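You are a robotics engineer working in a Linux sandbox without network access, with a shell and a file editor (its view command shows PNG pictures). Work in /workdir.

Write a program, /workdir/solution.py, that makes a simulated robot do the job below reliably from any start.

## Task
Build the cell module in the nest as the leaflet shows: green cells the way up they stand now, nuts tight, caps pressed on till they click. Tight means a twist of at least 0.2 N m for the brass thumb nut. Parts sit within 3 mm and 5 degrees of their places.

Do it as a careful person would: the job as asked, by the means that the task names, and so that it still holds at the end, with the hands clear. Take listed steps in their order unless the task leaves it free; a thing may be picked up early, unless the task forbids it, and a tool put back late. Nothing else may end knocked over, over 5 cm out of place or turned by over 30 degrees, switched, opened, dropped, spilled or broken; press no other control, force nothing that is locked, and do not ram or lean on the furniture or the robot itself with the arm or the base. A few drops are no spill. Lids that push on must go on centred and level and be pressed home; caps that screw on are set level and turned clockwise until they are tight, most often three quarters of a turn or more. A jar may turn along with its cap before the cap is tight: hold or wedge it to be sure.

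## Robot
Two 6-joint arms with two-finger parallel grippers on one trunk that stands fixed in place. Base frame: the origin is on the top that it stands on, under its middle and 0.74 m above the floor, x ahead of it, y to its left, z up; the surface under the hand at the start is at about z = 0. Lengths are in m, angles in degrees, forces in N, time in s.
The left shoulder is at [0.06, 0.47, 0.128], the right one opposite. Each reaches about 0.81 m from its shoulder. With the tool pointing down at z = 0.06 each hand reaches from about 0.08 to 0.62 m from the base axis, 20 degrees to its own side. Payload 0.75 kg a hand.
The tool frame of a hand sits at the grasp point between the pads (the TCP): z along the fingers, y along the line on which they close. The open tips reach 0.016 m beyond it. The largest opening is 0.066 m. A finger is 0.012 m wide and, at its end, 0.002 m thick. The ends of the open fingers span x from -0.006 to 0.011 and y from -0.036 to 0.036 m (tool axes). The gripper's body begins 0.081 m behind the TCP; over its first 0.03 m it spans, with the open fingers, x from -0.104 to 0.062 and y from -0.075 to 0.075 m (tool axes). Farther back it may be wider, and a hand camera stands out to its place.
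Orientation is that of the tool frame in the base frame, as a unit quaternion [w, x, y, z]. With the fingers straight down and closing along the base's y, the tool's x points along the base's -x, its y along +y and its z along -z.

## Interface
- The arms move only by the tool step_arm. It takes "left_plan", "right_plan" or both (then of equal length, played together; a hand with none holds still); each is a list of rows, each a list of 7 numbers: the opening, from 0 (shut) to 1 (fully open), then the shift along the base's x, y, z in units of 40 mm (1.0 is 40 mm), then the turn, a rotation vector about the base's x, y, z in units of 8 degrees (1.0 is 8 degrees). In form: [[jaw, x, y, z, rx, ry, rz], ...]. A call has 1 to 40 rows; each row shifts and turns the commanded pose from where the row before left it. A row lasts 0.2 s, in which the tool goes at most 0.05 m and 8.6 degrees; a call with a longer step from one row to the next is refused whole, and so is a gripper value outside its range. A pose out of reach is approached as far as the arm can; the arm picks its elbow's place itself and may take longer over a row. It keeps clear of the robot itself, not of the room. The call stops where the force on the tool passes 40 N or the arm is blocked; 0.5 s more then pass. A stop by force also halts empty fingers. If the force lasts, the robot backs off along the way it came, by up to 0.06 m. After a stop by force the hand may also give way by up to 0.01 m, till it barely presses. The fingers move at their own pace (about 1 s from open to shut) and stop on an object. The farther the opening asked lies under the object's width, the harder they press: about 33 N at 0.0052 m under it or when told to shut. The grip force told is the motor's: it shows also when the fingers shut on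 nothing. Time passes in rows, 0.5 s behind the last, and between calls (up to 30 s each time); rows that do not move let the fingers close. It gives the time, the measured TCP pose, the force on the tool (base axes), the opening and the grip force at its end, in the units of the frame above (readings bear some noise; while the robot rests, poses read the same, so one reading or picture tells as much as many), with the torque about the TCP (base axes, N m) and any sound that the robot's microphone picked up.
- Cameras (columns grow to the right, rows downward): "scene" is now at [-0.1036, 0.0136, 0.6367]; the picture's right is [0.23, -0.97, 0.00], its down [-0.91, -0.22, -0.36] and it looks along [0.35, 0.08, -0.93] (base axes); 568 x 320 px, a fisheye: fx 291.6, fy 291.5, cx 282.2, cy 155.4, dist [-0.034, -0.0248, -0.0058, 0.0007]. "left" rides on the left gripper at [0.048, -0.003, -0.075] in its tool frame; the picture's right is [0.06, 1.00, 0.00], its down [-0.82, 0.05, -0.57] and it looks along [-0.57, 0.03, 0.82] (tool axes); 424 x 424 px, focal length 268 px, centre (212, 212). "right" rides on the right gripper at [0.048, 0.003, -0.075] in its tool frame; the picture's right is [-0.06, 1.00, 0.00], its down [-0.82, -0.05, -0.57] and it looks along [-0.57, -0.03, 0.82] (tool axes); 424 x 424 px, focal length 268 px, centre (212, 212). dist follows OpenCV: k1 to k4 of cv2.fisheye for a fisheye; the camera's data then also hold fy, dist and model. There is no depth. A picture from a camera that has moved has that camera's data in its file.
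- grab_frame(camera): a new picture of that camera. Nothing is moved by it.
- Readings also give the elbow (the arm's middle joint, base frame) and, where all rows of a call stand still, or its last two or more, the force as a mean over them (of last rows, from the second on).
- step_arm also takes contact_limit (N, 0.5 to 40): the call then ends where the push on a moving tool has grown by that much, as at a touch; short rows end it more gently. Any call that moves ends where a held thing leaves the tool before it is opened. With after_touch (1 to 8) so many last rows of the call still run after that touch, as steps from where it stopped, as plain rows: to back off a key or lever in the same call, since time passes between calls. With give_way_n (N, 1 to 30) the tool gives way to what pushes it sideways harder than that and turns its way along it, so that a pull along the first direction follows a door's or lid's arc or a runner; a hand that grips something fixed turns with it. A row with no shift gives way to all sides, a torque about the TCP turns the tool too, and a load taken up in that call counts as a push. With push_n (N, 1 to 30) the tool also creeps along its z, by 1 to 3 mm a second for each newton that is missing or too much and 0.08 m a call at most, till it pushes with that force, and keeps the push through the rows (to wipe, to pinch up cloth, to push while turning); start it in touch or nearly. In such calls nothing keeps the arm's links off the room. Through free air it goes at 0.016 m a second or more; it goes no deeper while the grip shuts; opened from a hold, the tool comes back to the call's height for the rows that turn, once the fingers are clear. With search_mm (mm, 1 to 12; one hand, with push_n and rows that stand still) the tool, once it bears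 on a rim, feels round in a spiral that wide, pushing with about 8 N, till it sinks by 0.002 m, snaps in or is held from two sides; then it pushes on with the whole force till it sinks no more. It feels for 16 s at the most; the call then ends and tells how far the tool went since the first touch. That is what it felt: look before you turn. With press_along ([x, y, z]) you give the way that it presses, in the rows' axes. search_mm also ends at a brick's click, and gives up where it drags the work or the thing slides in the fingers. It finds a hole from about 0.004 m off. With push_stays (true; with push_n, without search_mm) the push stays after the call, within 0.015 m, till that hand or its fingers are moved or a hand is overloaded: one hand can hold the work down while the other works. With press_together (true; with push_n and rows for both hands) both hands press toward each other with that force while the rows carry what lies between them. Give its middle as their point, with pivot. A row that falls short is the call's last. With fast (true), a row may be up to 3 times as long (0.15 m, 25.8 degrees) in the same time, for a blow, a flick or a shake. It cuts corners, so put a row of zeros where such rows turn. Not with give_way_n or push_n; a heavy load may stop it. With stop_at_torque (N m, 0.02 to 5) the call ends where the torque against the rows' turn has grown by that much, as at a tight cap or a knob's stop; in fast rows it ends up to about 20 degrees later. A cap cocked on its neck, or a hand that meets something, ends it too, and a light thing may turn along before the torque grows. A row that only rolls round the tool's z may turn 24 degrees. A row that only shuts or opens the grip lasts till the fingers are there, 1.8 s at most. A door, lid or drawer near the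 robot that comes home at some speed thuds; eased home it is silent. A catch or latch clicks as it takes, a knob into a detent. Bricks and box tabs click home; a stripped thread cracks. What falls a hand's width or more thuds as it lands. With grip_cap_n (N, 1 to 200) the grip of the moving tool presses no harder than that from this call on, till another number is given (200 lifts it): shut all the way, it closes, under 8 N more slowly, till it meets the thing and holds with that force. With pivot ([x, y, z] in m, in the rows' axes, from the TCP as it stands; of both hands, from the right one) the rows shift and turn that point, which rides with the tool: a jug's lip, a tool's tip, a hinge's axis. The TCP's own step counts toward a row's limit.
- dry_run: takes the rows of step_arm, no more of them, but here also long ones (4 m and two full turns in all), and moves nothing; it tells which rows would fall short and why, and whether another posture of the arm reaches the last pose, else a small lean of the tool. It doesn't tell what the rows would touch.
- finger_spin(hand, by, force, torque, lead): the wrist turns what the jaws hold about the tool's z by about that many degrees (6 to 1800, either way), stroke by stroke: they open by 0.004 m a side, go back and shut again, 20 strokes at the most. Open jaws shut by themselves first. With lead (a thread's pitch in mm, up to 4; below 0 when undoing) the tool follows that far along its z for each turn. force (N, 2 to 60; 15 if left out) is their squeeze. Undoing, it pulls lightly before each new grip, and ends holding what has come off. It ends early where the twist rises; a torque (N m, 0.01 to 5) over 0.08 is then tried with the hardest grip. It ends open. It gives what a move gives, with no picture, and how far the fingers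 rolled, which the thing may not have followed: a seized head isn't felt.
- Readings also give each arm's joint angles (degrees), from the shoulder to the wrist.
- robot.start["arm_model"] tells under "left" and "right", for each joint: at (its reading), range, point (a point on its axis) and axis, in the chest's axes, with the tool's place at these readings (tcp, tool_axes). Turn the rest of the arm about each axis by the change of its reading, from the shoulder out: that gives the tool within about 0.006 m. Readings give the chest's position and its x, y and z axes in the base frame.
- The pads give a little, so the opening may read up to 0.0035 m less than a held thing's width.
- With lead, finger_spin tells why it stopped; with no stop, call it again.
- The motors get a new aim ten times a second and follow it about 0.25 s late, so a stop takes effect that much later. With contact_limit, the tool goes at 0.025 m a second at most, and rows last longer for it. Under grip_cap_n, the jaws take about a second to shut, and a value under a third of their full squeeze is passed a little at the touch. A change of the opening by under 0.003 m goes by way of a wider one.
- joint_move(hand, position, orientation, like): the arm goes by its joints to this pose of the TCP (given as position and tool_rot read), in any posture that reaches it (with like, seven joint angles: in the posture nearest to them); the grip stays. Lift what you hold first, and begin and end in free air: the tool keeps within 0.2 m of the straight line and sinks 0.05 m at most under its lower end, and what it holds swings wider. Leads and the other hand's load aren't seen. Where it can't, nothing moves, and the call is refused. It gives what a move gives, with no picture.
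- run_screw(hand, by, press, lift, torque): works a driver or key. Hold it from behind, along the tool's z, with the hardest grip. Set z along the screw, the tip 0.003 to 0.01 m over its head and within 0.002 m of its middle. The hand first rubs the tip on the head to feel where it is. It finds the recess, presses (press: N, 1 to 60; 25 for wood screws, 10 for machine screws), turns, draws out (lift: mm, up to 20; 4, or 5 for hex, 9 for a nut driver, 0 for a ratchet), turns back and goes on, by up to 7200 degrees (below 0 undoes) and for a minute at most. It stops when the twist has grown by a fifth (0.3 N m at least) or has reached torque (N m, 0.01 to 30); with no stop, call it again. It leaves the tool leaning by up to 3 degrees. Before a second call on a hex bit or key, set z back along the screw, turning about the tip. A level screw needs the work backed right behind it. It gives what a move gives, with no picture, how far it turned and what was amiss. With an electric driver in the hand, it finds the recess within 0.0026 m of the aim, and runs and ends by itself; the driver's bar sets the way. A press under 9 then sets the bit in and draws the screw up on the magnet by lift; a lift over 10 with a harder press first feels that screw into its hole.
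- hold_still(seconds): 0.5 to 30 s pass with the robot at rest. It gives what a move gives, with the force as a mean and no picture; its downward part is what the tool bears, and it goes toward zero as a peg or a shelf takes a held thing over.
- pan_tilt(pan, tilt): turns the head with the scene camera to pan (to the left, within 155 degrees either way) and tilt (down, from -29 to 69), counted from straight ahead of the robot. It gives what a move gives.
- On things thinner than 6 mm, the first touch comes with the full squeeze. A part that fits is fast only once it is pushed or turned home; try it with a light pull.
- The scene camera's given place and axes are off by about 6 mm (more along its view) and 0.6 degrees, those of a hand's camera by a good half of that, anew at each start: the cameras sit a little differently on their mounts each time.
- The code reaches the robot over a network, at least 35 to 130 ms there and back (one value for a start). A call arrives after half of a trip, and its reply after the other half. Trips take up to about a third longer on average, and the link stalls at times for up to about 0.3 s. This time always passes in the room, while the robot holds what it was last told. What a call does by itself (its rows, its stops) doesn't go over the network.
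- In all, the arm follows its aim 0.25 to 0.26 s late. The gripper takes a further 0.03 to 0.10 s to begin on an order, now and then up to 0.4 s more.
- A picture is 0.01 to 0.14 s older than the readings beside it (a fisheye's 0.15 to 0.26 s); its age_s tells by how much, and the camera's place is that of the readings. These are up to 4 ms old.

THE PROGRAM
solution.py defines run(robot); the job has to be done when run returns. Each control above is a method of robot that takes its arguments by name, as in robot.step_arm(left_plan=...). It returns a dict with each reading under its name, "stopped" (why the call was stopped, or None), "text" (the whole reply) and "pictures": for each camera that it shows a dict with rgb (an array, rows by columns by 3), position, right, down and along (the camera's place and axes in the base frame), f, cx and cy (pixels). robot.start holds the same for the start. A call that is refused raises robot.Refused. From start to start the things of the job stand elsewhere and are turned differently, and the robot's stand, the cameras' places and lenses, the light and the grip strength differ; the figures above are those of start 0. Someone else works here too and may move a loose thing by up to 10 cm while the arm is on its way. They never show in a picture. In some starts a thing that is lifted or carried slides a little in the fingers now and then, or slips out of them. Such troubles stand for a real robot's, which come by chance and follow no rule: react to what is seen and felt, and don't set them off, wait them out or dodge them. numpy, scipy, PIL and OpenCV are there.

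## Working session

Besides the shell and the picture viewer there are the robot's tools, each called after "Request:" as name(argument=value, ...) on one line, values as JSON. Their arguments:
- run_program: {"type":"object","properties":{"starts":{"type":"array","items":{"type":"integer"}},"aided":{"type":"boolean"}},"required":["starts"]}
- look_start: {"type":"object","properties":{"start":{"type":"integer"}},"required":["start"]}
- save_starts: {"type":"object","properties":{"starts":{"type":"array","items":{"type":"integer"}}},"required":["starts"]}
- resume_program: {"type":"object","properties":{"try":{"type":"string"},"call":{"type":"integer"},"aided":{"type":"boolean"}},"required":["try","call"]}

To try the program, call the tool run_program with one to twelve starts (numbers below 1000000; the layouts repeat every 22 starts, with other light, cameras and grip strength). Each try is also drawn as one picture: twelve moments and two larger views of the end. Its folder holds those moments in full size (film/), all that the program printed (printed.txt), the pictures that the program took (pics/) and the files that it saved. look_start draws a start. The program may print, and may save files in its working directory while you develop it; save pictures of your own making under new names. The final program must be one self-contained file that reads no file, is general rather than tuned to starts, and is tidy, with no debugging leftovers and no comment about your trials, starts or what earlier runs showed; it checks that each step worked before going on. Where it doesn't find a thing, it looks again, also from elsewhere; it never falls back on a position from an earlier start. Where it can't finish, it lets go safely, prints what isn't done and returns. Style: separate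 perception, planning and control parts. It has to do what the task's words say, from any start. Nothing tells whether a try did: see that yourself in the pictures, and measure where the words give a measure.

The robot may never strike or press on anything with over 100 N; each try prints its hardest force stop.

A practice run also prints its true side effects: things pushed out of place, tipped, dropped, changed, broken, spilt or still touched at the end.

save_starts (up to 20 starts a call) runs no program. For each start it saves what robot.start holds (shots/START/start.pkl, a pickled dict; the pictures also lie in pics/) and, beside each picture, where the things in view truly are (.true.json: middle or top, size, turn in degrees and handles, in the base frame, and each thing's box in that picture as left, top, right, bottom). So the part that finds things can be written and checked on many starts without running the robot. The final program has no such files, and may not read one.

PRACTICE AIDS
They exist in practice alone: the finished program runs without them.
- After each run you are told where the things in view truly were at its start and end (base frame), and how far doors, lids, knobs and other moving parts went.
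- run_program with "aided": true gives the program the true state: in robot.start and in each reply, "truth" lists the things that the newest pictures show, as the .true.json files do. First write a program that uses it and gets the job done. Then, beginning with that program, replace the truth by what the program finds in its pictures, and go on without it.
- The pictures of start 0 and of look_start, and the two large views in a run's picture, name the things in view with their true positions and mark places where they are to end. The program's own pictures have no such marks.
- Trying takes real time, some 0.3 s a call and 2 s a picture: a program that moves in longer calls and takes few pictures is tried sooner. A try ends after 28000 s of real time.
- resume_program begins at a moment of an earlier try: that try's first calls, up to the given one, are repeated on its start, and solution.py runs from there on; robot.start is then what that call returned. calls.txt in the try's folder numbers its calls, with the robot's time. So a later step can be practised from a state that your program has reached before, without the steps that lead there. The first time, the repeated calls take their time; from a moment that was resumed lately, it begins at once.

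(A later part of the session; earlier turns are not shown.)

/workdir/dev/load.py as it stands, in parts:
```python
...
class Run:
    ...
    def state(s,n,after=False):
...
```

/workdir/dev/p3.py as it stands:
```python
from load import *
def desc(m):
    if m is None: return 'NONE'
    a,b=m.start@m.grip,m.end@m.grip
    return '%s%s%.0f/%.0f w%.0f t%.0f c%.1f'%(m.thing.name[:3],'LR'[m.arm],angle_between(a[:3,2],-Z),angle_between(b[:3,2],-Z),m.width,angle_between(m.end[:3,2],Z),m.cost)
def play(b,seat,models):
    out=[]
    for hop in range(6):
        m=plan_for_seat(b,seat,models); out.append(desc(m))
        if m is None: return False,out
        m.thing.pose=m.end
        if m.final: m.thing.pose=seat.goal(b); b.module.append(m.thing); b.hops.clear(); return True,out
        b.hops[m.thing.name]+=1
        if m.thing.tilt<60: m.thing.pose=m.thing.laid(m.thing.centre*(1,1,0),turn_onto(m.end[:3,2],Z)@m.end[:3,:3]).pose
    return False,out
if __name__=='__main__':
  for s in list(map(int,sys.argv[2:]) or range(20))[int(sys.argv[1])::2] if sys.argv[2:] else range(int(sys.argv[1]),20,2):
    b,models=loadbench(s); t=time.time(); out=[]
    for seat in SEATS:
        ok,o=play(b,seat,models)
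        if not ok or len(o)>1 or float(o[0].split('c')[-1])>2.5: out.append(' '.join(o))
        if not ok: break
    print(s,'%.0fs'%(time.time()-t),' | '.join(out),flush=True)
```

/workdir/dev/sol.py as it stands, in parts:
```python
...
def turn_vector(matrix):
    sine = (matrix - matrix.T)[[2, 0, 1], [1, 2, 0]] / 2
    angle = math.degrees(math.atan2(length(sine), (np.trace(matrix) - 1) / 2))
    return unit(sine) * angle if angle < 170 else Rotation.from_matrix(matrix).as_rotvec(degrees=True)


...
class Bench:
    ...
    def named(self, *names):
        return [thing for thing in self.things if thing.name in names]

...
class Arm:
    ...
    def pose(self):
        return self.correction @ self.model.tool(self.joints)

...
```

```bash
cd /workdir && cat src/10_geometry.py src/25_robot.py; cat dev/load.py; ls dev | tr '\n' ' '
```

```text
"""Builds the cell module in its nest with two arms.

The file has five parts: geometry, the shapes of the things, perception, planning, and control
with the job itself. Lengths are in millimetres and angles in degrees; only the calls to the
robot use metres. A pose is a 4 x 4 matrix.
"""
import collections
import copy
import functools
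import itertools
import math

import cv2
import numpy as np
from scipy.linalg import block_diag
from scipy.spatial import ConvexHull, KDTree
from scipy.spatial.transform import Rotation

# ======================================================================================
# Geometry
# ======================================================================================

X, Y, Z = np.eye(3)


def length(v):
    return np.sqrt(np.sum(np.square(v), axis=-1))


def unit(v):
    return v / np.maximum(length(v), 1e-9)[..., None]


def dot(a, b):
    return np.sum(a * b, axis=-1)


def ramp(value, low, high):
    """0 at low, 1 at high, and linear between."""
    return np.clip((value - low) / (high - low), 0, 1)


def angle_between(a, b):
    return np.degrees(np.arccos(np.clip(dot(unit(a), unit(b)), -1, 1)))


def turn(vector):
    """The rotation matrix of a rotation vector."""
    return cv2.Rodrigues(np.radians(np.asarray(vector, float)))[0]


def turn_vector(matrix):
    sine = (matrix - matrix.T)[[2, 0, 1], [1, 2, 0]] / 2
    angle = math.degrees(math.atan2(length(sine), (np.trace(matrix) - 1) / 2))
    return unit(sine) * angle if angle < 170 else Rotation.from_matrix(matrix).as_rotvec(degrees=True)


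def turn_onto(a, b):
    """The smallest rotation that takes direction a to direction b."""
    axis = np.cross(a, b)
    if length(axis) < 1e-6:
        axis = np.cross(a, X if abs(a[0]) < 0.7 else Y)
    return turn(unit(axis) * angle_between(a, b))


def frame(place=(0, 0, 0), axes=None):
    pose = np.eye(4)
    pose[:3, 3] = place
    if axes is not None:
        pose[:3, :3] = axes
    return pose


def level(x, y, z=0.0, yaw=0.0):
    return frame((x, y, z), turn(Z * yaw))


def yaw_of(direction):
    return math.degrees(math.atan2(direction[1], direction[0]))


def inverse(pose):
    return frame(-pose[:3, 3] @ pose[:3, :3], pose[:3, :3].T)


def carry(pose, points):
    return np.asarray(points) @ pose[:3, :3].T + pose[:3, 3]


def shifted(pose, shift):
    return frame(pose[:3, 3] + shift, pose[:3, :3])


def nudged(pose, step):
    """The pose shifted by step[:3] and turned about its own origin by step[3:]."""
    return frame(pose[:3, 3] + step[:3], turn(step[3:]) @ pose[:3, :3])


def step_between(start, end):
    """The step that nudges start onto end."""
    return np.concatenate([end[:3, 3] - start[:3, 3], turn_vector(end[:3, :3] @ start[:3, :3].T)])


class Solid:
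    """A convex piece of a thing."""

    FACES = 14

    def __init__(self, corners):
        self.corners = np.array(corners, float)
        planes = np.unique(ConvexHull(self.corners).equations.round(4) + 0.0, axis=0)
        self.planes = planes[np.arange(self.FACES) % len(planes)]
        self.centre = self.corners.mean(0)
        self.radius = length(self.corners - self.centre).max()


def block(xs, ys, zs):
    return Solid(list(itertools.product(xs, ys, zs)))


def slab(long, wide, zs):
    return block((-long / 2, long / 2), (-wide / 2, wide / 2), zs)


def spokes(count):
    angles = (np.arange(count) + 0.5) * 2 * np.pi / count
    return np.stack([np.cos(angles), np.sin(angles), np.zeros(count)], axis=1)


def drum(radius, zs, x=0.0):
    return Solid(np.vstack([radius * spokes(12) + (x, 0, z) for z in zs]))


def surface(solids, spacing):
    """Points on the faces of solids, about the spacing apart."""
    points = []
    for solid in solids:
        for triangle in solid.corners[ConvexHull(solid.corners).simplices]:
            count = math.ceil(2 * length(triangle - np.roll(triangle, 1, 0)).max() / spacing)
            shares = [(a, b, count - a - b) for a in range(count + 1) for b in range(count + 1 - a)]
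            points.append(np.array(shares) @ triangle / count)
    points = np.vstack([*(solid.corners for solid in solids), *points])
    return points[np.unique((points / spacing).round(), axis=0, return_index=True)[1]]


class Obstacles:
    """The solids of several things in the base frame, for sight lines and clearances."""

    def __init__(self, things):
        planes, centres, radii = [np.zeros((0, Solid.FACES, 4))], [np.zeros((0, 3))], [[]]
        for thing in things:
            planes.append(thing.shape.planes @ inverse(thing.pose))
            centres.append(carry(thing.pose, thing.shape.centres))
            radii.append(thing.shape.radii)
        self.planes, self.centres, self.radii = map(np.concatenate, (planes, centres, radii))

    def hide(self, eye, points):
        """Tells for each point whether a solid lies between it and the eye."""
        rays = unit(points - eye)
        towards = self.centres - eye
        along = rays @ towards.T
        near = dot(towards, towards) - along ** 2 < self.radii ** 2
        ray, solid = np.nonzero(near & (along - self.radii < length(points - eye)[:, None]))
        planes = self.planes[solid]
        start = planes[..., :3] @ eye + planes[..., 3] + 0.5
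        end = np.einsum("nkj,nj->nk", planes[..., :3], (points - rays)[ray]) + planes[..., 3] + 0.5
        crossing = start / np.where(start == end, 1e-9, start - end)
        enter = np.where(start > 0, np.where(end > 0, 2, crossing), 0).max(1, initial=0)
        leave = np.where(end > 0, np.where(start > 0, -1, crossing), 1).min(1, initial=1)
        hidden = np.zeros(len(points), bool)
        hidden[ray[enter < leave]] = True
        return hidden

    def gaps(self, points, limit=25.0):
        """The distance of each point from the nearest solid, up to the limit."""
        squares = (dot(points, points)[:, None] - 2 * points @ self.centres.T
                   + dot(self.centres, self.centres))
        point, solid = np.nonzero(squares < (self.radii + limit) ** 2)
        planes = self.planes[solid]
        outside = np.einsum("nkj,nj->nk", planes[..., :3], points[point]) + planes[..., 3]
        gaps = np.full(len(points), limit)
        np.minimum.at(gaps, point, outside.max(1, initial=-np.inf))
        return gaps


class Chart:
    """A grid of places on the bench; rows run along x and columns along y."""

    def __init__(self, low, high, step):
        self.low, self.high, self.step = np.array(low, float), np.array(high, float), step
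        self.shape = tuple(int(count) + 1 for count in (self.high - self.low) // step)

    def points(self, z):
        places = self.low + self.step * np.moveaxis(np.indices(self.shape), 0, -1)
        return np.dstack([places, np.full(self.shape, z)])


class Terrain:
    """The height of the things over the bench, round a place or everywhere."""

    def __init__(self, things, around=None):
        self.chart = Chart((-150, -720), (820, 720), 3.5) if around is None else Chart(around[:2] - 285, around[:2] + 285, 1.5)
        self.heights, self.widened = np.zeros(self.chart.shape, np.float32), {}
        places = self.chart.points(0)[..., :2]
        for thing in things:
            for solid in thing.shape.solids:
                cells = self.cells(carry(thing.pose, solid.corners))
                patch = tuple(slice(indices.min(), indices.max() + 1) for indices in cells)
                planes = solid.planes @ inverse(thing.pose)
                tops = planes[:, 2] >= 0
                bounds = -(places[patch] @ planes[:, :2].T + planes[:, 3]) / (planes[:, 2] + np.where(tops, 1e-4, -1e-4))
                top, bottom = bounds[..., tops].min(-1), bounds[..., ~tops].max(-1)
                self.heights[patch] = np.maximum(self.heights[patch], np.where(top >= bottom, top, 0))

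    def cells(self, points):
        return tuple(np.clip((points[..., k] - self.chart.low[k]) / self.chart.step + 0.5, 0, count - 1).astype(int)
                     for k, count in enumerate(self.chart.shape))

    def height(self, points, margin):
        """The greatest height within the margin of each point."""
        if margin not in self.widened:
            reach = round(margin / self.chart.step)
            disc = np.hypot(*np.mgrid[-reach:reach + 1, -reach:reach + 1]) < reach + 0.45
            self.widened[margin] = cv2.dilate(self.heights, disc.astype(np.uint8))
        return self.widened[margin][self.cells(points)]

    def clearance(self, poses, points, margin):
        """For each pose, how far the points stay above all that lies within the margin of them."""
        placed = points @ np.swapaxes(poses[..., :3, :3], -1, -2) + poses[..., None, :3, 3]
        return (placed[..., 2] - self.height(placed, margin)).min(-1)


# ======================================================================================
# The robot's geometry
# ======================================================================================

HANDS = ("left", "right")
FULL_OPENING = 66.0
UPPER_ARM, FOREARM, WRIST_TO_TOOL = np.array([59.5, 0, 300.0]), 300.0, 200.0
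JOINT_LOW = np.array([-175, -104, 2, -175, -105, -175.0])
JOINT_HIGH = np.array([175, 70, 178, 175, 126, 175.0])
MAST_ENDS = np.array([(-5, 0, 100), (-140, 0, 500.0)])


def tool_axes(heading, pitch=0.0, roll=0.0):
    """Fingers down, leaning by pitch towards the heading; the camera is on the rear side."""
    return turn(Z * heading) @ turn(-Y * pitch) @ turn(X * roll) @ np.diag([-1.0, 1, -1])


class ArmModel:
    """An arm's kinematics, with the errors that the calibration finds, and with the tool poses
    that plans should shun because something has just gone wrong there."""

    # Joint offsets (6), the camera's shift and turn on its mount (6), the shoulder's (5).
    ERROR_SPREAD = np.array([1.5, 1, 1, 3, 3, 3, 3, 3, 3, 0.35, 0.35, 0.35, 3, 3, 2, 0.4, 0.4])

    def __init__(self, hand):
        self.hand = hand
        self.side = 1 if hand == "left" else -1
        self.shoulder = np.array([60.0, 470.0 * self.side, 128.0])
        self.mount, self.shunned = np.eye(4), []
        self.errors = np.zeros(len(self.ERROR_SPREAD))

    def links(self, joints):
        """The nominal poses of upper arm, forearm and tool."""
        upper = frame(self.shoulder, turn(-self.side * Z * joints[0]) @ turn(Y * joints[1]))
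        fore = upper @ frame(UPPER_ARM, turn(Y * joints[2]))
        wrist = (turn(-self.side * Z * joints[3]) @ turn(Y * joints[4])
                 @ turn(-self.side * Z * joints[5]))
        return upper, fore, fore @ frame(FOREARM * Z + WRIST_TO_TOOL * wrist[:, 2], wrist)

    def nominal(self, joints):
        return self.links(joints)[2]

    def body(self, joints, opening):
        """The arm's moving parts as things."""
        shapes = (UPPER_ARM_SHAPE, FOREARM_SHAPE, hand_shape(round(opening)))
        return [Thing("arm", shape, self.stand(self.errors) @ pose)
                for shape, pose in zip(shapes, self.links(joints + self.errors[:6]))]

    def jacobian(self, joints):
        """The tool's shift and turn for one degree of each joint."""
        pose = self.nominal(joints)
        changes = np.array([self.nominal(joints + change) - pose for change in 1e-4 * np.eye(6)]) / 1e-4
        spins = changes[:, :3, :3] @ pose[:3, :3].T
        return np.vstack([changes[:, :3, 3].T, np.degrees(spins[:, [2, 0, 1], [1, 2, 0]]).T])

    def stand(self, errors):
        return nudged(frame(self.shoulder), np.append(errors[12:], 0)) @ frame(-self.shoulder)

    def tool(self, joints, errors=None):
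        """Where the tool truly is at these joint readings."""
        errors = self.errors if errors is None else errors
        return self.stand(errors) @ self.nominal(joints + errors[:6])

    def camera_in_tool(self, errors=None):
        return nudged(self.mount, (self.errors if errors is None else errors)[6:12])

    def camera(self, joints, errors=None):
        return self.tool(joints, errors) @ self.camera_in_tool(errors)

    def effects(self, joints):
        """How the camera is nudged by one unit of each error."""
        camera = self.camera(joints)
        return np.transpose([step_between(camera, self.camera(joints, self.errors + change))
                             for change in 0.01 * np.eye(len(self.errors))]) / 0.01

    def nominal_joints(self, poses):
        """Joint angles for a stack of nominal tool poses; NaN where they are out of reach."""
        axes = poses[..., :3, :3]
        wrist = poses[..., :3, 3] - WRIST_TO_TOOL * axes[..., 2] - self.shoulder
        upper, crook = length(UPPER_ARM), math.atan2(UPPER_ARM[0], UPPER_ARM[2])
        cosine = (dot(wrist, wrist) - upper ** 2 - FOREARM ** 2) / (2 * upper * FOREARM)
        bend = np.arccos(np.where(np.abs(cosine) < 1, cosine, np.nan))
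        swing = np.arctan2(wrist[..., 1], wrist[..., 0])
        lean = (np.arctan2(length(wrist[..., :2]), wrist[..., 2])
                - np.arctan2(FOREARM * np.sin(bend), upper + FOREARM * np.cos(bend)))
        outward = np.stack([np.cos(swing), np.sin(swing), 0 * swing], axis=-1)
        sine, cosine = np.sin(lean + bend)[..., None], np.cos(lean + bend)[..., None]
        fore = np.stack([cosine * outward - sine * Z, np.cross(Z, outward),
                         sine * outward + cosine * Z], axis=-2)
        rest = fore @ axes
        return np.degrees(np.stack([
            -self.side * swing, lean - crook, bend + crook,
            -self.side * np.arctan2(rest[..., 1, 2], rest[..., 0, 2]),
            np.arccos(np.clip(rest[..., 2, 2], -1, 1)),
            -self.side * np.arctan2(rest[..., 2, 1], -rest[..., 2, 0])], axis=-1))

    def joints(self, poses):
        """The joint readings at which the tool is truly at these poses."""
        return self.nominal_joints(inverse(self.stand(self.errors)) @ poses) - self.errors[:6]

    def reaches(self, poses):
        """Whether the poses can be held with the arm clearly bent, off its joint limits and
        clear of the mast."""
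        joints = self.joints(poses)
        within = (joints > JOINT_LOW + 4) & (joints < JOINT_HIGH - 4)
        return within.all(-1) & (joints[..., 2] > 28) & (joints[..., 4] > 15) & (self.mast_gap(joints) > 82)

    def mast_gap(self, joints):
        """How far the forearm's axis stays from the mast's."""
        swing, lean, bend = np.radians(np.moveaxis(joints[..., :3, None], -2, 0))
        outward = np.cos(swing) * X - self.side * np.sin(swing) * Y
        upper, fore = lean + math.atan2(UPPER_ARM[0], UPPER_ARM[2]), lean + bend
        elbow = self.shoulder + length(UPPER_ARM) * (np.sin(upper) * outward + np.cos(upper) * Z)
        points = elbow + np.multiply.outer(np.linspace(60, FOREARM + 20, 7), np.sin(fore) * outward + np.cos(fore) * Z)
        return length(np.cross(points - MAST_ENDS[0], unit(MAST_ENDS[1] - MAST_ENDS[0]))).min(0)


# Sections of a finger: z, its span in x, and its span outwards from the opening.
FINGER = ((16, (-2.5, 7.5), (0, 1.5)), (-30, (-23, 20), (3.2, 24.5)),
          (-50, (-32, 25.4), (4.7, 28)), (-74, (-25, 18), (6.5, 28)))
TIP, PAD_X = FINGER[0][0], 2.5
PALM = [block((-31, 17), (-78, 78), (-97, -73)), block((-43, 20), (-30, 30), (-134, -97)),
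        block((-118, -43), (-26, 26), (-138, -97)), block((17, 58), (-12, 12), (-93, -73)),
        block((-45, 45), (-45, 45), (-228, -134))]


@functools.cache
def fingers_shape(opening):
    return Shape([Solid([(x, side * (opening / 2 + y), z) for z, xs, ys in FINGER for x in xs for y in ys])
                  for side in (-1, 1)])


@functools.cache
def hand_shape(opening):
    return Shape([*PALM, *fingers_shape(opening).solids])


UPPER_ARM_SHAPE = Shape([block((-25, 25), (-55, 55), (-30, 325)), block((0, 90), (-55, 55), (265, 335))])
FOREARM_SHAPE = Shape([block((-30, 30), (-50, 50), (-30, 320))])
ARM_STAND = Shape([drum(110, (0, 16)), drum(68, (16, 150)), block((-200, 0), (-50, 50), (0, 75))])
MAST = Shape([drum(52, (0, 65)), drum(40, (65, 112)), Solid(np.vstack([20 * spokes(12) + end for end in MAST_ENDS]))])
STANDS = [Thing("mast", MAST, np.eye(4)), *(Thing("stand", ARM_STAND, level(60, y)) for y in (-470, 470))]


from dbg import *
import glob
def records(path):
    out=[]
    with open(path+'/rec.pkl','rb') as f:
        while True:
            try: n,k,r=pickle.load(f)
            except EOFError: break
            if isinstance(r,dict):
                for p in r.get('pictures',{}).values(): p['rgb']=cv2.imdecode(np.frombuffer(p.pop('png'),np.uint8),1)
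            out.append((n,k,r))
    return out
class Dummy: pass
def survey_dir(s): return glob.glob('/workdir/runs/00[89]_start%d'%s)[0]
def load(path):
    if isinstance(path,int): path=survey_dir(path)
    rec=records(path); d=Dummy(); d.start=rec[0][2]; rig=Rig(d); views=[]; truth=[]
    for n,k,r in rec:
        if not isinstance(r,dict): continue
        for t in r.get('truth') or []:
            truth=[u for u in truth if not(u['name']==t['name'] and ('green' not in t['name'] or np.hypot(*np.subtract(u['centre'],t['centre'])[:2])<0.008))]+[t]
        if n=='grab_frame':
            c=k['camera']; p=r['pictures'][c]
            if c=='scene': v=View(p,rig.bodies())
            else: a=rig.arms[HANDS.index(c)]; v=View(p,rig.bodies(a),a.model,a.joints,a.opening)
            v.cam=c; v.rgb=p['rgb']; v.arm_joints={h:a.joints for h,a in zip(HANDS,rig.arms)}; views.append(v)
        elif 'clock' in r:
            for a in rig.arms: a.read(r)
    return rig,views,truth
def loadcal(s):
    rig,views,truth=load(s)
    fx,err=pickle.load(open('/workdir/tmp/cal%d.pkl'%s,'rb'))
    for h,a in zip(HANDS,rig.arms): a.model.errors=err[h]
    for v in views: v.update()
    return rig,views,truth,{k:make(k,p) for k,p in fx.items()}
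def quickcal(rig,views,fx):
    things=list(fx.values()); rest=fx['rest']; alld=[]
    for hand,arm in zip(HANDS,rig.arms):
        hv=[v for v in views[:21] if v.cam==hand]
        order=[v for v in hv if len(v.edges_in_sight(edge_table([rest]),Obstacles([]))[1])>25]
        adjust(order,[sliding(rest,.1,.1)],[],(60,50,40,30,20,15,10,7,5,3),models=[arm.model]); alld+=order
    r=adjust(alld,[sliding(t,5,1) for t in things],things,(4,3,3,2,2),models=[a.model for a in rig.arms])
    for v in views: v.update()
    return r
def onplane(v,o,a,b,ar,br,S=4,grid=10,g=0.6,lab=20):
    """picture on plane o+a*u+b*w, u in ar (to the right), w in br (downwards)"""
    n,m=int((ar[1]-ar[0])*S),int((br[1]-br[0])*S); o2=o+a*ar[0]+b*br[0]
    H=v.matrix@inverse(v.pose)[:3]@np.array([[*a/S,0],[*b/S,0],[*o2,1]]).T
    im=cv2.warpPerspective(bgr(v,g),H,(n,m),flags=cv2.INTER_CUBIC|cv2.WARP_INVERSE_MAP); ov=im.copy()
    for u in range(int(np.ceil(ar[0]/grid)*grid),int(ar[1]),grid):
        x=int(round((u-ar[0])*S)); cv2.line(ov,(x,0),(x,m),(0,255,255) if u else (0,0,255),1)
        if u%lab==0: cv2.putText(im,str(u),(x+1,m-3),0,.35,(0,0,255),1)
    for w in range(int(np.ceil(br[0]/grid)*grid),int(br[1]),grid):
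        y=int(round((w-br[0])*S)); cv2.line(ov,(0,y),(n,y),(0,255,255) if w else (0,0,255),1)
        if w%lab==0: cv2.putText(im,str(w),(1,y-1),0,.35,(0,0,255),1)
    return cv2.addWeighted(im,.75,ov,.25,0)
def loadbench(s):
    th,err=pickle.load(open('/workdir/tmp/found%d.pkl'%s,'rb')); b=Bench(); b.things+=[make(n,p) for n,p in th]
    models=[ArmModel(h) for h in HANDS]
    for m,e in zip(models,err): m.errors=e
    return b,models
class Run:
    def __init__(s,name):
        s.dir='/workdir/runs/'+name; s.rec=[]
        with open(s.dir+'/rec.pkl','rb') as f:
            while True:
                try: s.rec.append(pickle.load(f))
                except EOFError: break
        s.rec=[r for r in s.rec if isinstance(r[2],dict)]
        s.cps=sorted(int(os.path.basename(f)[2:-4]) for f in glob.glob(s.dir+'/cp*.pkl'))
        s.base=0 if 'pictures' in s.rec[0][2] and s.rec[0][2]['clock']<0.5 else s.cps[0]
    def state(s,n,after=False):
        k=min(c for c in s.cps if c>=n) if after else max([c for c in s.cps if c<=n],default=s.cps[0])
        st=pickle.load(open(s.dir+'/cp%d.pkl'%k,'rb')); d=Dummy()
        eye=dict(position=[0,0,0],right=[1,0,0],down=[0,1,0],along=[0,0,1])
        d.start={**[r[2] for r in s.rec[:n-s.base+1] if 'clock' in r[2]][-1],'pictures':{h:eye for h in HANDS}}
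        b=Builder(d); th=[]
        for nm,dd in st['things']: t=make(nm,dd['pose']); vars(t).update(dd); th.append(t)
        b.bench.things+=th
        b.bench.module={i:th[k] for i,k in st['module'].items()} if isinstance(st['module'],dict) else [th[k] for k in st['module']]
        for a,dd in zip(b.rig.arms,st['arms']): a.model.errors=dd['errors']; a.model.mount=dd['mount']
        return b
    def view(s,n,b=None):
        b=b or s.state(n); name,k,r=s.rec[n-s.base]; c=k['camera']; p=dict(r['pictures'][c])
        last=[r[2] for r in s.rec[:n-s.base+1] if 'clock' in r[2]][-1]
        for a in b.rig.arms: a.read(last)
        num=sum(1 for r in s.rec[:n-s.base+1] if r[0]=='grab_frame')
        files=sorted((f for f in glob.glob(s.dir+'/pics/*.png') if not os.path.basename(f).startswith('000')),key=lambda f:int(os.path.basename(f).split('_')[0]))
        p['rgb']=cv2.imread(files[num-1])[...,::-1]; assert c in files[num-1]
        if c=='scene': v=View(p,b.rig.bodies())
        else: a=b.rig.arms[HANDS.index(c)]; v=View(p,b.rig.bodies(a),a.model,a.joints,a.opening); v.arm=a
        v.cam=c; v.rgb=p['rgb']; return v
    def grabs(s): return [i+s.base for i,r in enumerate(s.rec) if r[0]=='grab_frame']
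import os
def cheapview(d):
    v=View.__new__(View); v.image=cv2.GaussianBlur(d['rgb'].astype(np.float32),(0,0),.7)/d['scale']; v.size=np.array([424,424]); v.valid=np.ones((424,424),bool)
    v.matrix=d['matrix']; v.pose=v.unsettled=d['pose']; v.eye=v.pose[:3,3]; v.tool=v.pose@inverse(d['mount']); v.tints={}; v.model=True; v.opening=d['opening']
    v.fingers=Thing('fingers',fingers_shape(round(v.opening)),v.tool); v.clear=v.valid&~v.silhouette([v.fingers],3); return v
def cheapbench(th):
    b=Bench(); b.things+=[make(*t) for t in th]; return b
def crop(v,c,half,things=(),size=300,scene=()):
    p=v.project(np.array(c,float)); s=max(8,half*v.matrix[0,0]/length(v.eye-c)); k=size/(2*s)
    M=np.array([[k,0,size/2-k*p[0]],[0,k,size/2-k*p[1]]]); im=cv2.warpAffine(bgr(v),M,(size,size),flags=cv2.INTER_CUBIC)
    if len(things):
        t,px,n=v.edges_in_sight(edge_table(things,length(v.eye-c)<CLOSE_BY),Obstacles([*scene])); m,st=v.find_edges(px,n,t[:,HUE].astype(int),2)
        for q,a,b in zip(px,m,st): cv2.circle(im,tuple(np.round(M@[*q,1]).astype(int).tolist()),1,(255,0,255) if abs(a)<1 and b>.02 else (0,0,255),-1)
    return np.ascontiguousarray(im[::-1,::-1]) if v.model else im
def views_of(r,a,b,st=None):
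    st=st or r.state(b); return [r.view(n,st) for n in r.grabs() if a<=n<=b]
an1.py an2.py an3.py an4.py an5.py an6.py b1.py b10.py b2.py b3.py b4.py b5.py b6.py b7.py b8.py b9.py ba1.py ba2.py ba3.py base.py c1.py c2.py c3.py c4.py c5.py cr.py dbg.py dg.sh e2.py e3.py e4.py ed.py edges0.py ends.py f1.py f2.py f3.py f4.py g1.py g2.py h1.py h2.py h3.py h4.py h5.py h6.py h7.py h8.py h9.py k1.py k2.py k3.py k4.py k5.py k6.py k7.py kin0.py l1.py load.py m1.py m2.py m3.py m4.py m5.py meas.py mem.py mt.py n1.py n2.py n3.py n4.py n5.py o1.py o2.py p1.py p2.py p3.py p4.py p5.py par.sh pr.py probe.py probe_body.py q1.py q2.py q3.py rec.py rect.py s1.py s10.py s11.py s12.py s13.py s14.py s15.py s16.py s2.py s3.py s4.py s5.py s6.py s7.py s8.py s9.py sh.py sol.py t1.py t2.py t3.py t4.py t5.py t6.py t7.py trace.py two.sh x_grip.py x_hyst.py x_ins.py x_job.py x_nut.py x_servo.py x_survey.py x_sv.py 
```

```bash
cd /workdir && cat dev/b7.py; echo ------; cat dev/trace.py; echo -----; awk -F'[][]' '$2>=355 && $2<=415' runs/039_start65/log.txt | cut -c1-200 | head -70
```

```text
from p3 import *
def gapof(m,models):
    T=m.start@m.grip; return min(stand_gap(models[m.arm],shifted(T,Z*h)[None],round(m.opening))[0] for h in (0,22,45))
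if __name__=='__main__':
    R=Run('029_start49'); b=R.state(414); t=time.time(); m=plan_for_seat(b.bench,SEATS[13],b.rig.models); print(desc(m),m.grip[:3,3].round(0),gapof(m,b.rig.models),time.time()-t)
    for name,n,seat in (('026_start39',351,9),('027_start51',292,10)):
        b=Run(name).state(n); seat=len(b.bench.module); t=time.time(); m=plan_for_seat(b.bench,SEATS[seat],b.rig.models); print(desc(m),m.start[:3,3].round(0),m.grip[:3,3].round(0),gapof(m,b.rig.models),time.time()-t)
    rng=np.random.default_rng(0)
    for name,k in (('plate',13),('carrier',0),('cell',1),('nut',16),('copper bar',14),('black cap',18)):
        out=[]
        for _ in range(14):
            b,models=loadbench(1); b.things=[t for t in b.things if t not in b.loose()]
            mod=finished_module(b)[:k]; b.things+=mod; b.module+=mod
            side=-1 if k in(0,13) else 1
            while True:
                az=-side*rng.uniform(-15,95); r=rng.uniform(110,210 if k in (0,13) else 165); p=level(*(np.array([60,470*side,0])+turn(Z*az)@X*r)[:2],0,rng.uniform(0,360)); t=make(name,p)
                if length(carry(p,t.shape.points)[:,:2]-(60,470*side)).min()>105: break
            b.things.append(t); m=plan_for_seat(b,SEATS[k],models)
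            out.append('r%.0f:'%r+('NONE' if m is None else 'g%.0f,c%.0f'%(min(30,gapof(m,models)),m.cost)))
        print(name,' '.join(sorted(out)))
------
import pickle, time, os, traceback, base64, zlib
np.set_printoptions(precision=2, suppress=True, linewidth=200)
_LOG=open('log.txt','w'); _T0=time.process_time()
def log(*a):
    print('[%d]'%Recorder.n,*a,file=_LOG,flush=True)
class Recorder:
    n=0; truth=[]
    def __init__(s, robot):
        s._r = robot; s.start = robot.start; s.Refused = robot.Refused; s._f = open('rec.pkl', 'wb'); s._put(('start', {}, s._strip(robot.start)))
    def _strip(s,r):
        r=dict(r)
        if 'pictures' in r: r['pictures']={c:{k:v for k,v in p.items() if k!='rgb'} for c,p in r['pictures'].items()}
        return r
    def _put(s, x): pickle.dump(x, s._f); s._f.flush()
    def __getattr__(s, name):
        def f(**kw):
            try: r = getattr(s._r, name)(**kw)
            except s.Refused as e: Recorder.n+=REFUSED_COUNTS; s._put((name, kw, str(e))); log('REFUSED',name,e); raise
            Recorder.n += 1; s._put((name, kw, s._strip(r))); Recorder.last=r
            if r.get('truth'): Recorder.truth=r['truth']
            if name!='grab_frame':
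                head=r['text'].split('clock:')[0].strip(); extra=[l for l in r['text'].split('clock:')[-1].split('\n')[1:] if not l.startswith(('left_','right_','chest','head','left joints','right joints'))]
                if r['stopped'] or head not in('','taken') or extra: log('  >>',name,str(r['stopped'])[:75] if name=='step_arm' and len(extra)==1 and not head and r['stopped'] else (head,extra))
            return r
        return f
REFUSED_COUNTS=0
def state(b):
    th=b.bench.things[len(STANDS):]
    return dict(n=Recorder.n,things=[(t.name,{k:v for k,v in vars(t).items() if k not in('name','shape')}) for t in th],module=[th.index(t) for t in b.bench.module],unsure=[i for i,t in enumerate(th) if t in b.bench.unsure],lost=[(t.name,t.pose) for t in b.bench.lost],heard=b.rig.heard,
        arms=[dict(errors=a.model.errors,mount=a.model.mount,command=a.command,jaw=a.jaw,correction=a.correction,joints=a.joints,opening=a.opening,known=a.trust,load=a.load and a.load.thing in th and (th.index(a.load.thing),a.load.in_hand,a.load.opening)) for a in b.rig.arms])
def checkpoint(b,tag=''):
    pickle.dump(state(b),open('cp%d.pkl'%Recorder.n,'wb')); log('CHECKPOINT',tag,'cpu %.0f'%(time.process_time()-_T0))
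def restore(b,st):
    Recorder.n=st['n']; th=[]
    for n,d in st['things']: t=make(n,d['pose']); vars(t).update(d); th.append(t)
    b.bench.things+=th; m=st['module']; b.bench.module+=[th[k] for k in (m.values() if isinstance(m,dict) else m)]
    b.bench.unsure={th[k] for k in st.get('unsure',[])}; b.bench.lost=[make(*x) for x in st.get('lost',[])]; b.rig.heard=st.get('heard','')
    for a,d in zip(b.rig.arms,st['arms']):
        a.model.errors=d['errors']; a.model.mount=d['mount']; a.command=d['command']; a.jaw=d['jaw']; a.correction=d['correction']; a.trust=0
        if d.get('load'): a.load=Load(th[d['load'][0]],*d['load'][1:])
def bgr(v,g=0.8): return (np.clip(v.image[...,::-1]*0.62,0,1)**g*255).astype(np.uint8)
def snap(tag,v,things,scene=()):
    S=2; im=cv2.resize(bgr(v),None,fx=S,fy=S,interpolation=cv2.INTER_CUBIC)
    c,_=cv2.findContours(cv2.resize((~v.clear).astype(np.uint8),None,fx=S,fy=S,interpolation=cv2.INTER_NEAREST),cv2.RETR_LIST,cv2.CHAIN_APPROX_SIMPLE); cv2.drawContours(im,c,-1,(255,255,0),1)
    if things:
        t,px,n=v.edges_in_sight(edge_table(things,True),Obstacles([*things,*scene])); m,s=v.find_edges(px,n,t[:,HUE].astype(int),2)
        for p,a,b in zip(px,m,s): cv2.circle(im,tuple(np.round((p+.5)*S-.5).astype(int).tolist()),1,(255,0,255) if abs(a)<1 and b>.02 else (0,0,255),-1)
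    cv2.imwrite('o%04d_%s.jpg'%(Recorder.n,tag),im[::-1,::-1] if v.model else im,[cv2.IMWRITE_JPEG_QUALITY,88])
def P(p): return '%s %s'%(p[:3,3].round(1),turn_vector(p[:3,:3]).round(1))

def wrap(cls,name):
    def deco(f):
        orig=getattr(cls,name) if isinstance(cls,type) else cls[name]
        g=lambda *a,**k: f(orig,*a,**k)
        if isinstance(cls,type): setattr(cls,name,g)
        else: cls[name]=g
        return f
    return deco
CUR=dict(goal=None)
@wrap(globals(),'plan_move')
def _(orig,bench,things,goal,*a,**k):
    m=orig(bench,things,goal,*a,**k)
    if m is None: log('PLAN NONE',things[0].name,[P(t.pose) for t in things])
    else: log('PLAN',m.thing.name,HANDS[m.arm],'cost %.2f'%m.cost,'final' if m.final else 'via '+P(m.end),P(m.start),'lean %.0f %.0f'%tuple(angle_between((p@m.grip)[:3,2],-Z) for p in(m.start,m.end)),'grip',P(m.grip),'open %.0f %.0f'%(m.opening,m.release))
    return m
@wrap(globals(),'like_pose')
def _(orig,*a):
    CUR['goal']=orig(*a); return CUR['goal']
def off(arm): return step_between(CUR['goal'],arm.load.thing.pose) if CUR['goal'] is not None and arm.load else None
LAST={}
@wrap(Arm,'look')
def _(orig,s):
    LAST['view']=orig(s); return LAST['view']
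@wrap(Arm,'read')
def _(orig,s,r):
    s.force=np.array(r[s.hand+'_wrist_force']); return orig(s,r)
@wrap(globals(),'credibility')
def _(orig,views,things,scene):
    sc=orig(views,things,scene); LAST['score']=sc.max()
    for t,x in zip(things,sc): t.score=x
    return sc
@wrap(globals(),'conformity')
def _(orig,views,things,scene):
    sc=orig(views,things,scene); LAST['conf']=sc
    return sc
@wrap(Handler,'sight')
def _(orig,s,arm):
    g0=arm.load.in_hand; share=orig(s,arm); t=arm.load.thing; v=LAST['view']
    snap('sight',v.between_fingers(),[t,*s.bench.named('nest','rest'),*s.bench.module],[v.fingers,*s.bench.things])
    log('  sight %.2f'%share,'moved',step_between(g0,arm.load.in_hand),'slack',v.slack[:3],'off',off(arm)); return share
@wrap(Handler,'bring')
def _(orig,s,arm,*a,**k):
    r=orig(s,arm,*a,**k); log('    bring',off(arm),arm.force); return r
@wrap(Handler,'set_down')
def _(orig,s,arm,pose,opening):
    CUR['goal']=pose; log('  set_down',P(pose)); return orig(s,arm,pose,opening)
@wrap(Bench,'confirm')
def _(orig,s,t,views):
    p=t.pose; ok=orig(s,t,views); snap('confirm',views[-1],[t],s.things); log('  confirm',t.name,ok,'%.2f'%LAST['conf'].max(),'first %.2f'%LAST['conf'][0],step_between(p,t.pose)); return ok
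@wrap(Bench,'find_over')
def _(orig,s,t,goal,hi,views,hiding=()):
    sc=orig(s,t,goal,hi,views,hiding); snap('over',views[-1],[t],[*s.things,*hiding]); m=t.corners-t.at(like_pose(t,goal,t.pose)).corners
    log('  over',t.name,'%.2f'%sc,step_between(goal,t.pose),'side %.1f up %.1f ptp %.1f'%(length(m[:,:2]).max(),m[:,2].mean(),np.ptp(m[:,2])),'slack',views[-1].slack[:3]); return sc
@wrap(Bench,'tell_ends')
def _(orig,s,t,views):
    m=end_marks(views,t,s.without(t)); r=orig(s,t,views); log('  ENDS',t.name,*m,'turned' if r else '','unsure' if t in s.unsure else '',P(t.pose)); return r
@wrap(Bench,'forget')
def _(orig,s,t):
    if t in s.things: log('  FORGET',t.name,P(t.pose))
    return orig(s,t)
@wrap(Bench,'add')
def _(orig,s,t):
    if Recorder.n>90 or t.tilt>15: log('  found',t.name,'%.2f'%getattr(t,'score',-1),P(t.pose),'tilt %.0f'%t.tilt)
    return orig(s,t)
@wrap(Arm,'roll')
def _(orig,s,a,stride,**k):
    q=s.rolled; r=orig(s,a,stride,**k)
    if a>0: log('    rolled %.1f to %.1f twist %.2f'%(s.rolled-q,s.rolled,s.twist),'%.1f'%s.opening,s.force)
    return r
@wrap(Arm,'set_fingers')
def _(orig,s,o):
    r=orig(s,o)
    if o==0: log('    shut %.1f'%s.opening,s.force)
    return r
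@wrap(Scout,'look_everywhere')
def _(orig,s):
    log('EVERYWHERE',s.bench.missing()); orig(s); log('  missing',s.bench.missing())
@wrap(Setback,'__init__')
def _(orig,s,*a):
    log('SETBACK',a[0]); orig(s,*a)
@wrap(Builder,'step')
def _(orig,s,seat):
    if len(s.bench.module)>=UPTO or Recorder.n>MAXCALLS: raise KeyboardInterrupt
    checkpoint(s,'%d %s t=%.0f'%(len(s.bench.module),seat.name,Recorder.last.get('clock',0) if hasattr(Recorder,'last') else 0))
    try: return orig(s,seat)
    except Setback: raise
    except Exception: log(traceback.format_exc()); print(traceback.format_exc()[-600:]); raise
@wrap(Builder,'__init__')
def _(orig,s,robot):
    if robot.start['clock']>1:
        eye=dict(position=[0,0,0],right=[1,0,0],down=[0,1,0],along=[0,0,1]); robot.start={**robot.start,'pictures':{h:eye for h in HANDS}}
    orig(s,robot); LAST['builder']=s
    if robot.start['clock']>1:
        j=np.concatenate([np.delete(robot.start[h+'_joint angles'],2) for h in HANDS])
        restore(s,min(STATES,key=lambda st:np.abs(np.concatenate([a['joints'] for a in st['arms']])-j).sum())); s.scout.survey=lambda pose:None
UPTO=99; MAXCALLS=2200
_run=run
def run(robot):
    try: _run(Recorder(robot))
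    except KeyboardInterrupt: print('cut short at',len(LAST['builder'].bench.module))
    except Exception: log(traceback.format_exc()); print(traceback.format_exc()[-600:])
    checkpoint(LAST['builder'],'end')
-----
[355]   sight 0.80 moved [-0.4   0.02  0.24 -0.3   0.2   0.01] slack [ 0.17 -0.    0.14] off [ 0.38 -1.68 39.83 -0.47  0.39 -0.39]
[356]     bring [-1.74 -0.21 34.41 -0.33 -0.12  0.32] [-0.4  0.1  2. ]
[357]     bring [-1.17 -1.18 30.99 -0.27  0.1   0.12] [0.9 2.9 2.9]
[358]     bring [-0.25 -1.18 28.38 -0.25  0.13  0.01] [-1.6 -3.4  1.6]
[359]     bring [ 0.12  0.41 -0.23  0.15  0.05 -0.08] [1.3 2.6 9.1]
[360]   sight 0.81 moved [-0.29  0.01  0.03 -0.15  0.14  0.06] slack [-0.3  -0.22  0.18] off [-0.8   0.56 -0.14  0.05  0.35  0.03]
[364]   over plate 0.78 [-0.28 -0.5   1.6  -0.06 -0.37  0.06] side 0.7 up 1.6 ptp 0.6 slack [ 0.55 -0.92  1.6 ]
[364] CHECKPOINT 13 plate t=0 cpu 106
[364] CHECKPOINT 14 copper bar t=0 cpu 106
[364] PLAN copper bar left cost 1.23 final [198.1 -55.5  -0. ] [  0.    0.  -89.2] lean 0 0 grip [-13.   -2.5  29. ] [127.3 127.3   0. ] open 24 24
[367]   confirm copper bar True 0.62 first 0.62 [-0.11  0.3   0.   -0.   -0.   -0.03]
[372]     shut 8.7 [ 1.8 -3.7  6.5]
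[374]   >> step_arm stopped in row 14 (left hand): the held thing left the tool; the commanded 
[374] SETBACK the copper bar slipped out of the fingers
[374]   FORGET copper bar [237.1 -22.3 112.9] [  0.6   0.4 -27.4]
[374] CHECKPOINT 14 copper bar t=500 cpu 106
[385]   found copper bar 0.69 [183.9 -63.6  11.4] [-96.5  58.6 -41.9] tilt 109
[385] PLAN NONE copper bar ['[183.9 -63.6  11.4] [-96.5  58.6 -41.9]']
[385] PLAN nut right cost 0.00 via [ 147.5 -212.5    0. ] [ 0.  0. 75.] [138.5 -71.1   0. ] [ 0.  0. 76.] lean 0 0 grip [ 0.  0. 20.] [  0. 180.   0.] open 40 40
[387]   confirm nut True 0.89 first 0.88 [ 0.37  0.16 -0.    0.   -0.   -0.  ]
[392]     shut 25.1 [ 1.2 -0.9  5.5]
[393]   set_down [ 147.5 -212.5    0. ] [ 0.  0. 75.]
[395]   sight 0.85 moved [-0.14  0.07 -0.57  0.03 -0.11 -0.01] slack [ 0.12 -0.06 -0.17] off [ 1.13  1.17 46.59  0.13 -0.07  0.07]
[396]     bring [ 0.75 -0.05 15.77  0.15 -0.06  0.11] [0.2 0.9 5. ]
[397]     bring [ 0.85  1.13  6.35  0.14  0.   -0.15] [1.3 0.2 4.2]
[398]     bring [ 0.34  0.42 -0.02  0.16  0.01 -0.14] [1.1 0.8 7.2]
[401]   confirm nut True 0.87 first 0.87 [-0.07  0.12  0.    0.   -0.   -0.  ]
[401] CHECKPOINT 14 copper bar t=0 cpu 113
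[401] PLAN NONE copper bar ['[183.9 -63.6  11.4] [-96.5  58.6 -41.9]']
[401] PLAN NONE copper bar ['[183.9 -63.6  11.4] [-96.5  58.6 -41.9]']
[401] SETBACK there is no way to grip the copper bar
[401]   FORGET copper bar [183.9 -63.6  11.4] [-96.5  58.6 -41.9]
[401] CHECKPOINT 14 copper bar t=0 cpu 113
[411]   found copper bar 0.68 [183.9 -63.7  11.4] [-96.4  58.8 -42. ] tilt 109
[411] PLAN NONE copper bar ['[183.9 -63.7  11.4] [-96.4  58.8 -42. ]']
[411] PLAN NONE copper bar ['[183.9 -63.7  11.4] [-96.4  58.8 -42. ]']
[411] SETBACK there is no way to grip the copper bar
[411]   FORGET copper bar [183.9 -63.7  11.4] [-96.4  58.8 -42. ]
[411] CHECKPOINT 14 copper bar t=0 cpu 120
```

```bash
cd /workdir/dev && cat p3.py | head -60; python - <<'E'
from load import *
R=Run('039_start65'); b=R.state(401)
for t in b.bench.things: print(t.name, t.pose[:3,3].round(0), turn_vector(t.pose[:3,:3]).round(0))
print(b.bench.named('copper bar')[0].pose.round(2))
E
python cr.py 400 039_65:403,405,408,410 2>&1 | tail -3; cat cr.py
```

```text
from load import *
def desc(m):
    if m is None: return 'NONE'
    a,b=m.start@m.grip,m.end@m.grip
    return '%s%s%.0f/%.0f w%.0f t%.0f c%.1f'%(m.thing.name[:3],'LR'[m.arm],angle_between(a[:3,2],-Z),angle_between(b[:3,2],-Z),m.width,angle_between(m.end[:3,2],Z),m.cost)
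def play(b,seat,models):
    out=[]
    for hop in range(6):
        m=plan_for_seat(b,seat,models); out.append(desc(m))
        if m is None: return False,out
        m.thing.pose=m.end
        if m.final: m.thing.pose=seat.goal(b); b.module.append(m.thing); b.hops.clear(); return True,out
        b.hops[m.thing.name]+=1
        if m.thing.tilt<60: m.thing.pose=m.thing.laid(m.thing.centre*(1,1,0),turn_onto(m.end[:3,2],Z)@m.end[:3,:3]).pose
    return False,out
if __name__=='__main__':
  for s in list(map(int,sys.argv[2:]) or range(20))[int(sys.argv[1])::2] if sys.argv[2:] else range(int(sys.argv[1]),20,2):
    b,models=loadbench(s); t=time.time(); out=[]
    for seat in SEATS:
        ok,o=play(b,seat,models)
        if not ok or len(o)>1 or float(o[0].split('c')[-1])>2.5: out.append(' '.join(o))
        if not ok: break
    print(s,'%.0fs'%(time.time()-t),' | '.join(out),flush=True)
mast [0. 0. 0.] [0. 0. 0.]
stand [  60. -470.    0.] [0. 0. 0.]
stand [ 60. 470.   0.] [0. 0. 0.]
nest [271.   2.  -0.] [  0.  -0. -89.]
rest [380. -13.   0.] [  0.   0. -91.]
leaflet [525.  46.   0.] [ -0.  -0. -90.]
rack [330. 257.  -0.] [ -0.   0. -90.]
carrier [271.   2.  12.] [  0.  -0. -89.]
plate [271.   2.  71.] [  0.  -0. -89.]
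cell [284.  30.  16.] [  0.  -0. -89.]
cell [259.  -4.  16.] [  0.  -0. -89.]
cell [259. -26.  16.] [  0.  -0. -89.]
cell [284. -14.  16.] [  0.  -0. -89.]
cell [283.  52.  16.] [  0.  -0. -89.]
cell [259.  18.  16.] [  0.  -0. -89.]
cell [259. -48.  16.] [  0.  -0. -89.]
cell [284. -36.  16.] [  0.  -0. -89.]
cell [284.   8.  16.] [  0.  -0. -89.]
cell [258.  62.  16.] [  0.  -0. -89.]
cell [284. -58.  16.] [  0.  -0. -89.]
cell [258.  40.  16.] [  0.  -0. -89.]
nut [ 342. -119.    6.] [ -0.  -2. 121.]
nut [ 147. -212.    0.] [-0. -0. 75.]
red cap [ 163. -151.    0.] [  0.   0. -60.]
aluminium bar [ 371. -214.    5.] [  10.    2. -174.]
black cap [489. -42.  -0.] [  0.   0. 180.]
    f=glob.glob('/workdir/runs/%s/o%04d*'%(d.replace('_','_start'),int(n)))[0]; im=cv2.imread(f)
      ~~~~~~~~~~~~~~~~~~~~~~~~~~~~~~~~~~~~~~~~~~~~~~~~~~~~~~~~~~~~~~~~~~~~~^^^
IndexError: list index out of range
import cv2,numpy as np,glob,sys
# cr.py size run:n,n,n ...
S=int(sys.argv[1]); rows=[]
for a in sys.argv[2:]:
    d,ns=a.split(':'); ims=[]
    for n in ns.split(','):
        f=glob.glob('/workdir/runs/%s/o%04d*'%(d.replace('_','_start'),int(n)))[0]; im=cv2.imread(f)
        c=im[360:800,200:640] if 'over' in f else im[270:710,200:640]
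        c=cv2.resize(c,(S,S),interpolation=cv2.INTER_CUBIC); cv2.putText(c,n,(4,16),0,.55,(0,255,255),1); ims.append(c)
    rows.append(np.hstack(ims))
cv2.imwrite('/workdir/tmp/m.png',np.vstack(rows))Traceback (most recent call last):
  File "<stdin>", line 4, in <module>
IndexError: list index out of range
```

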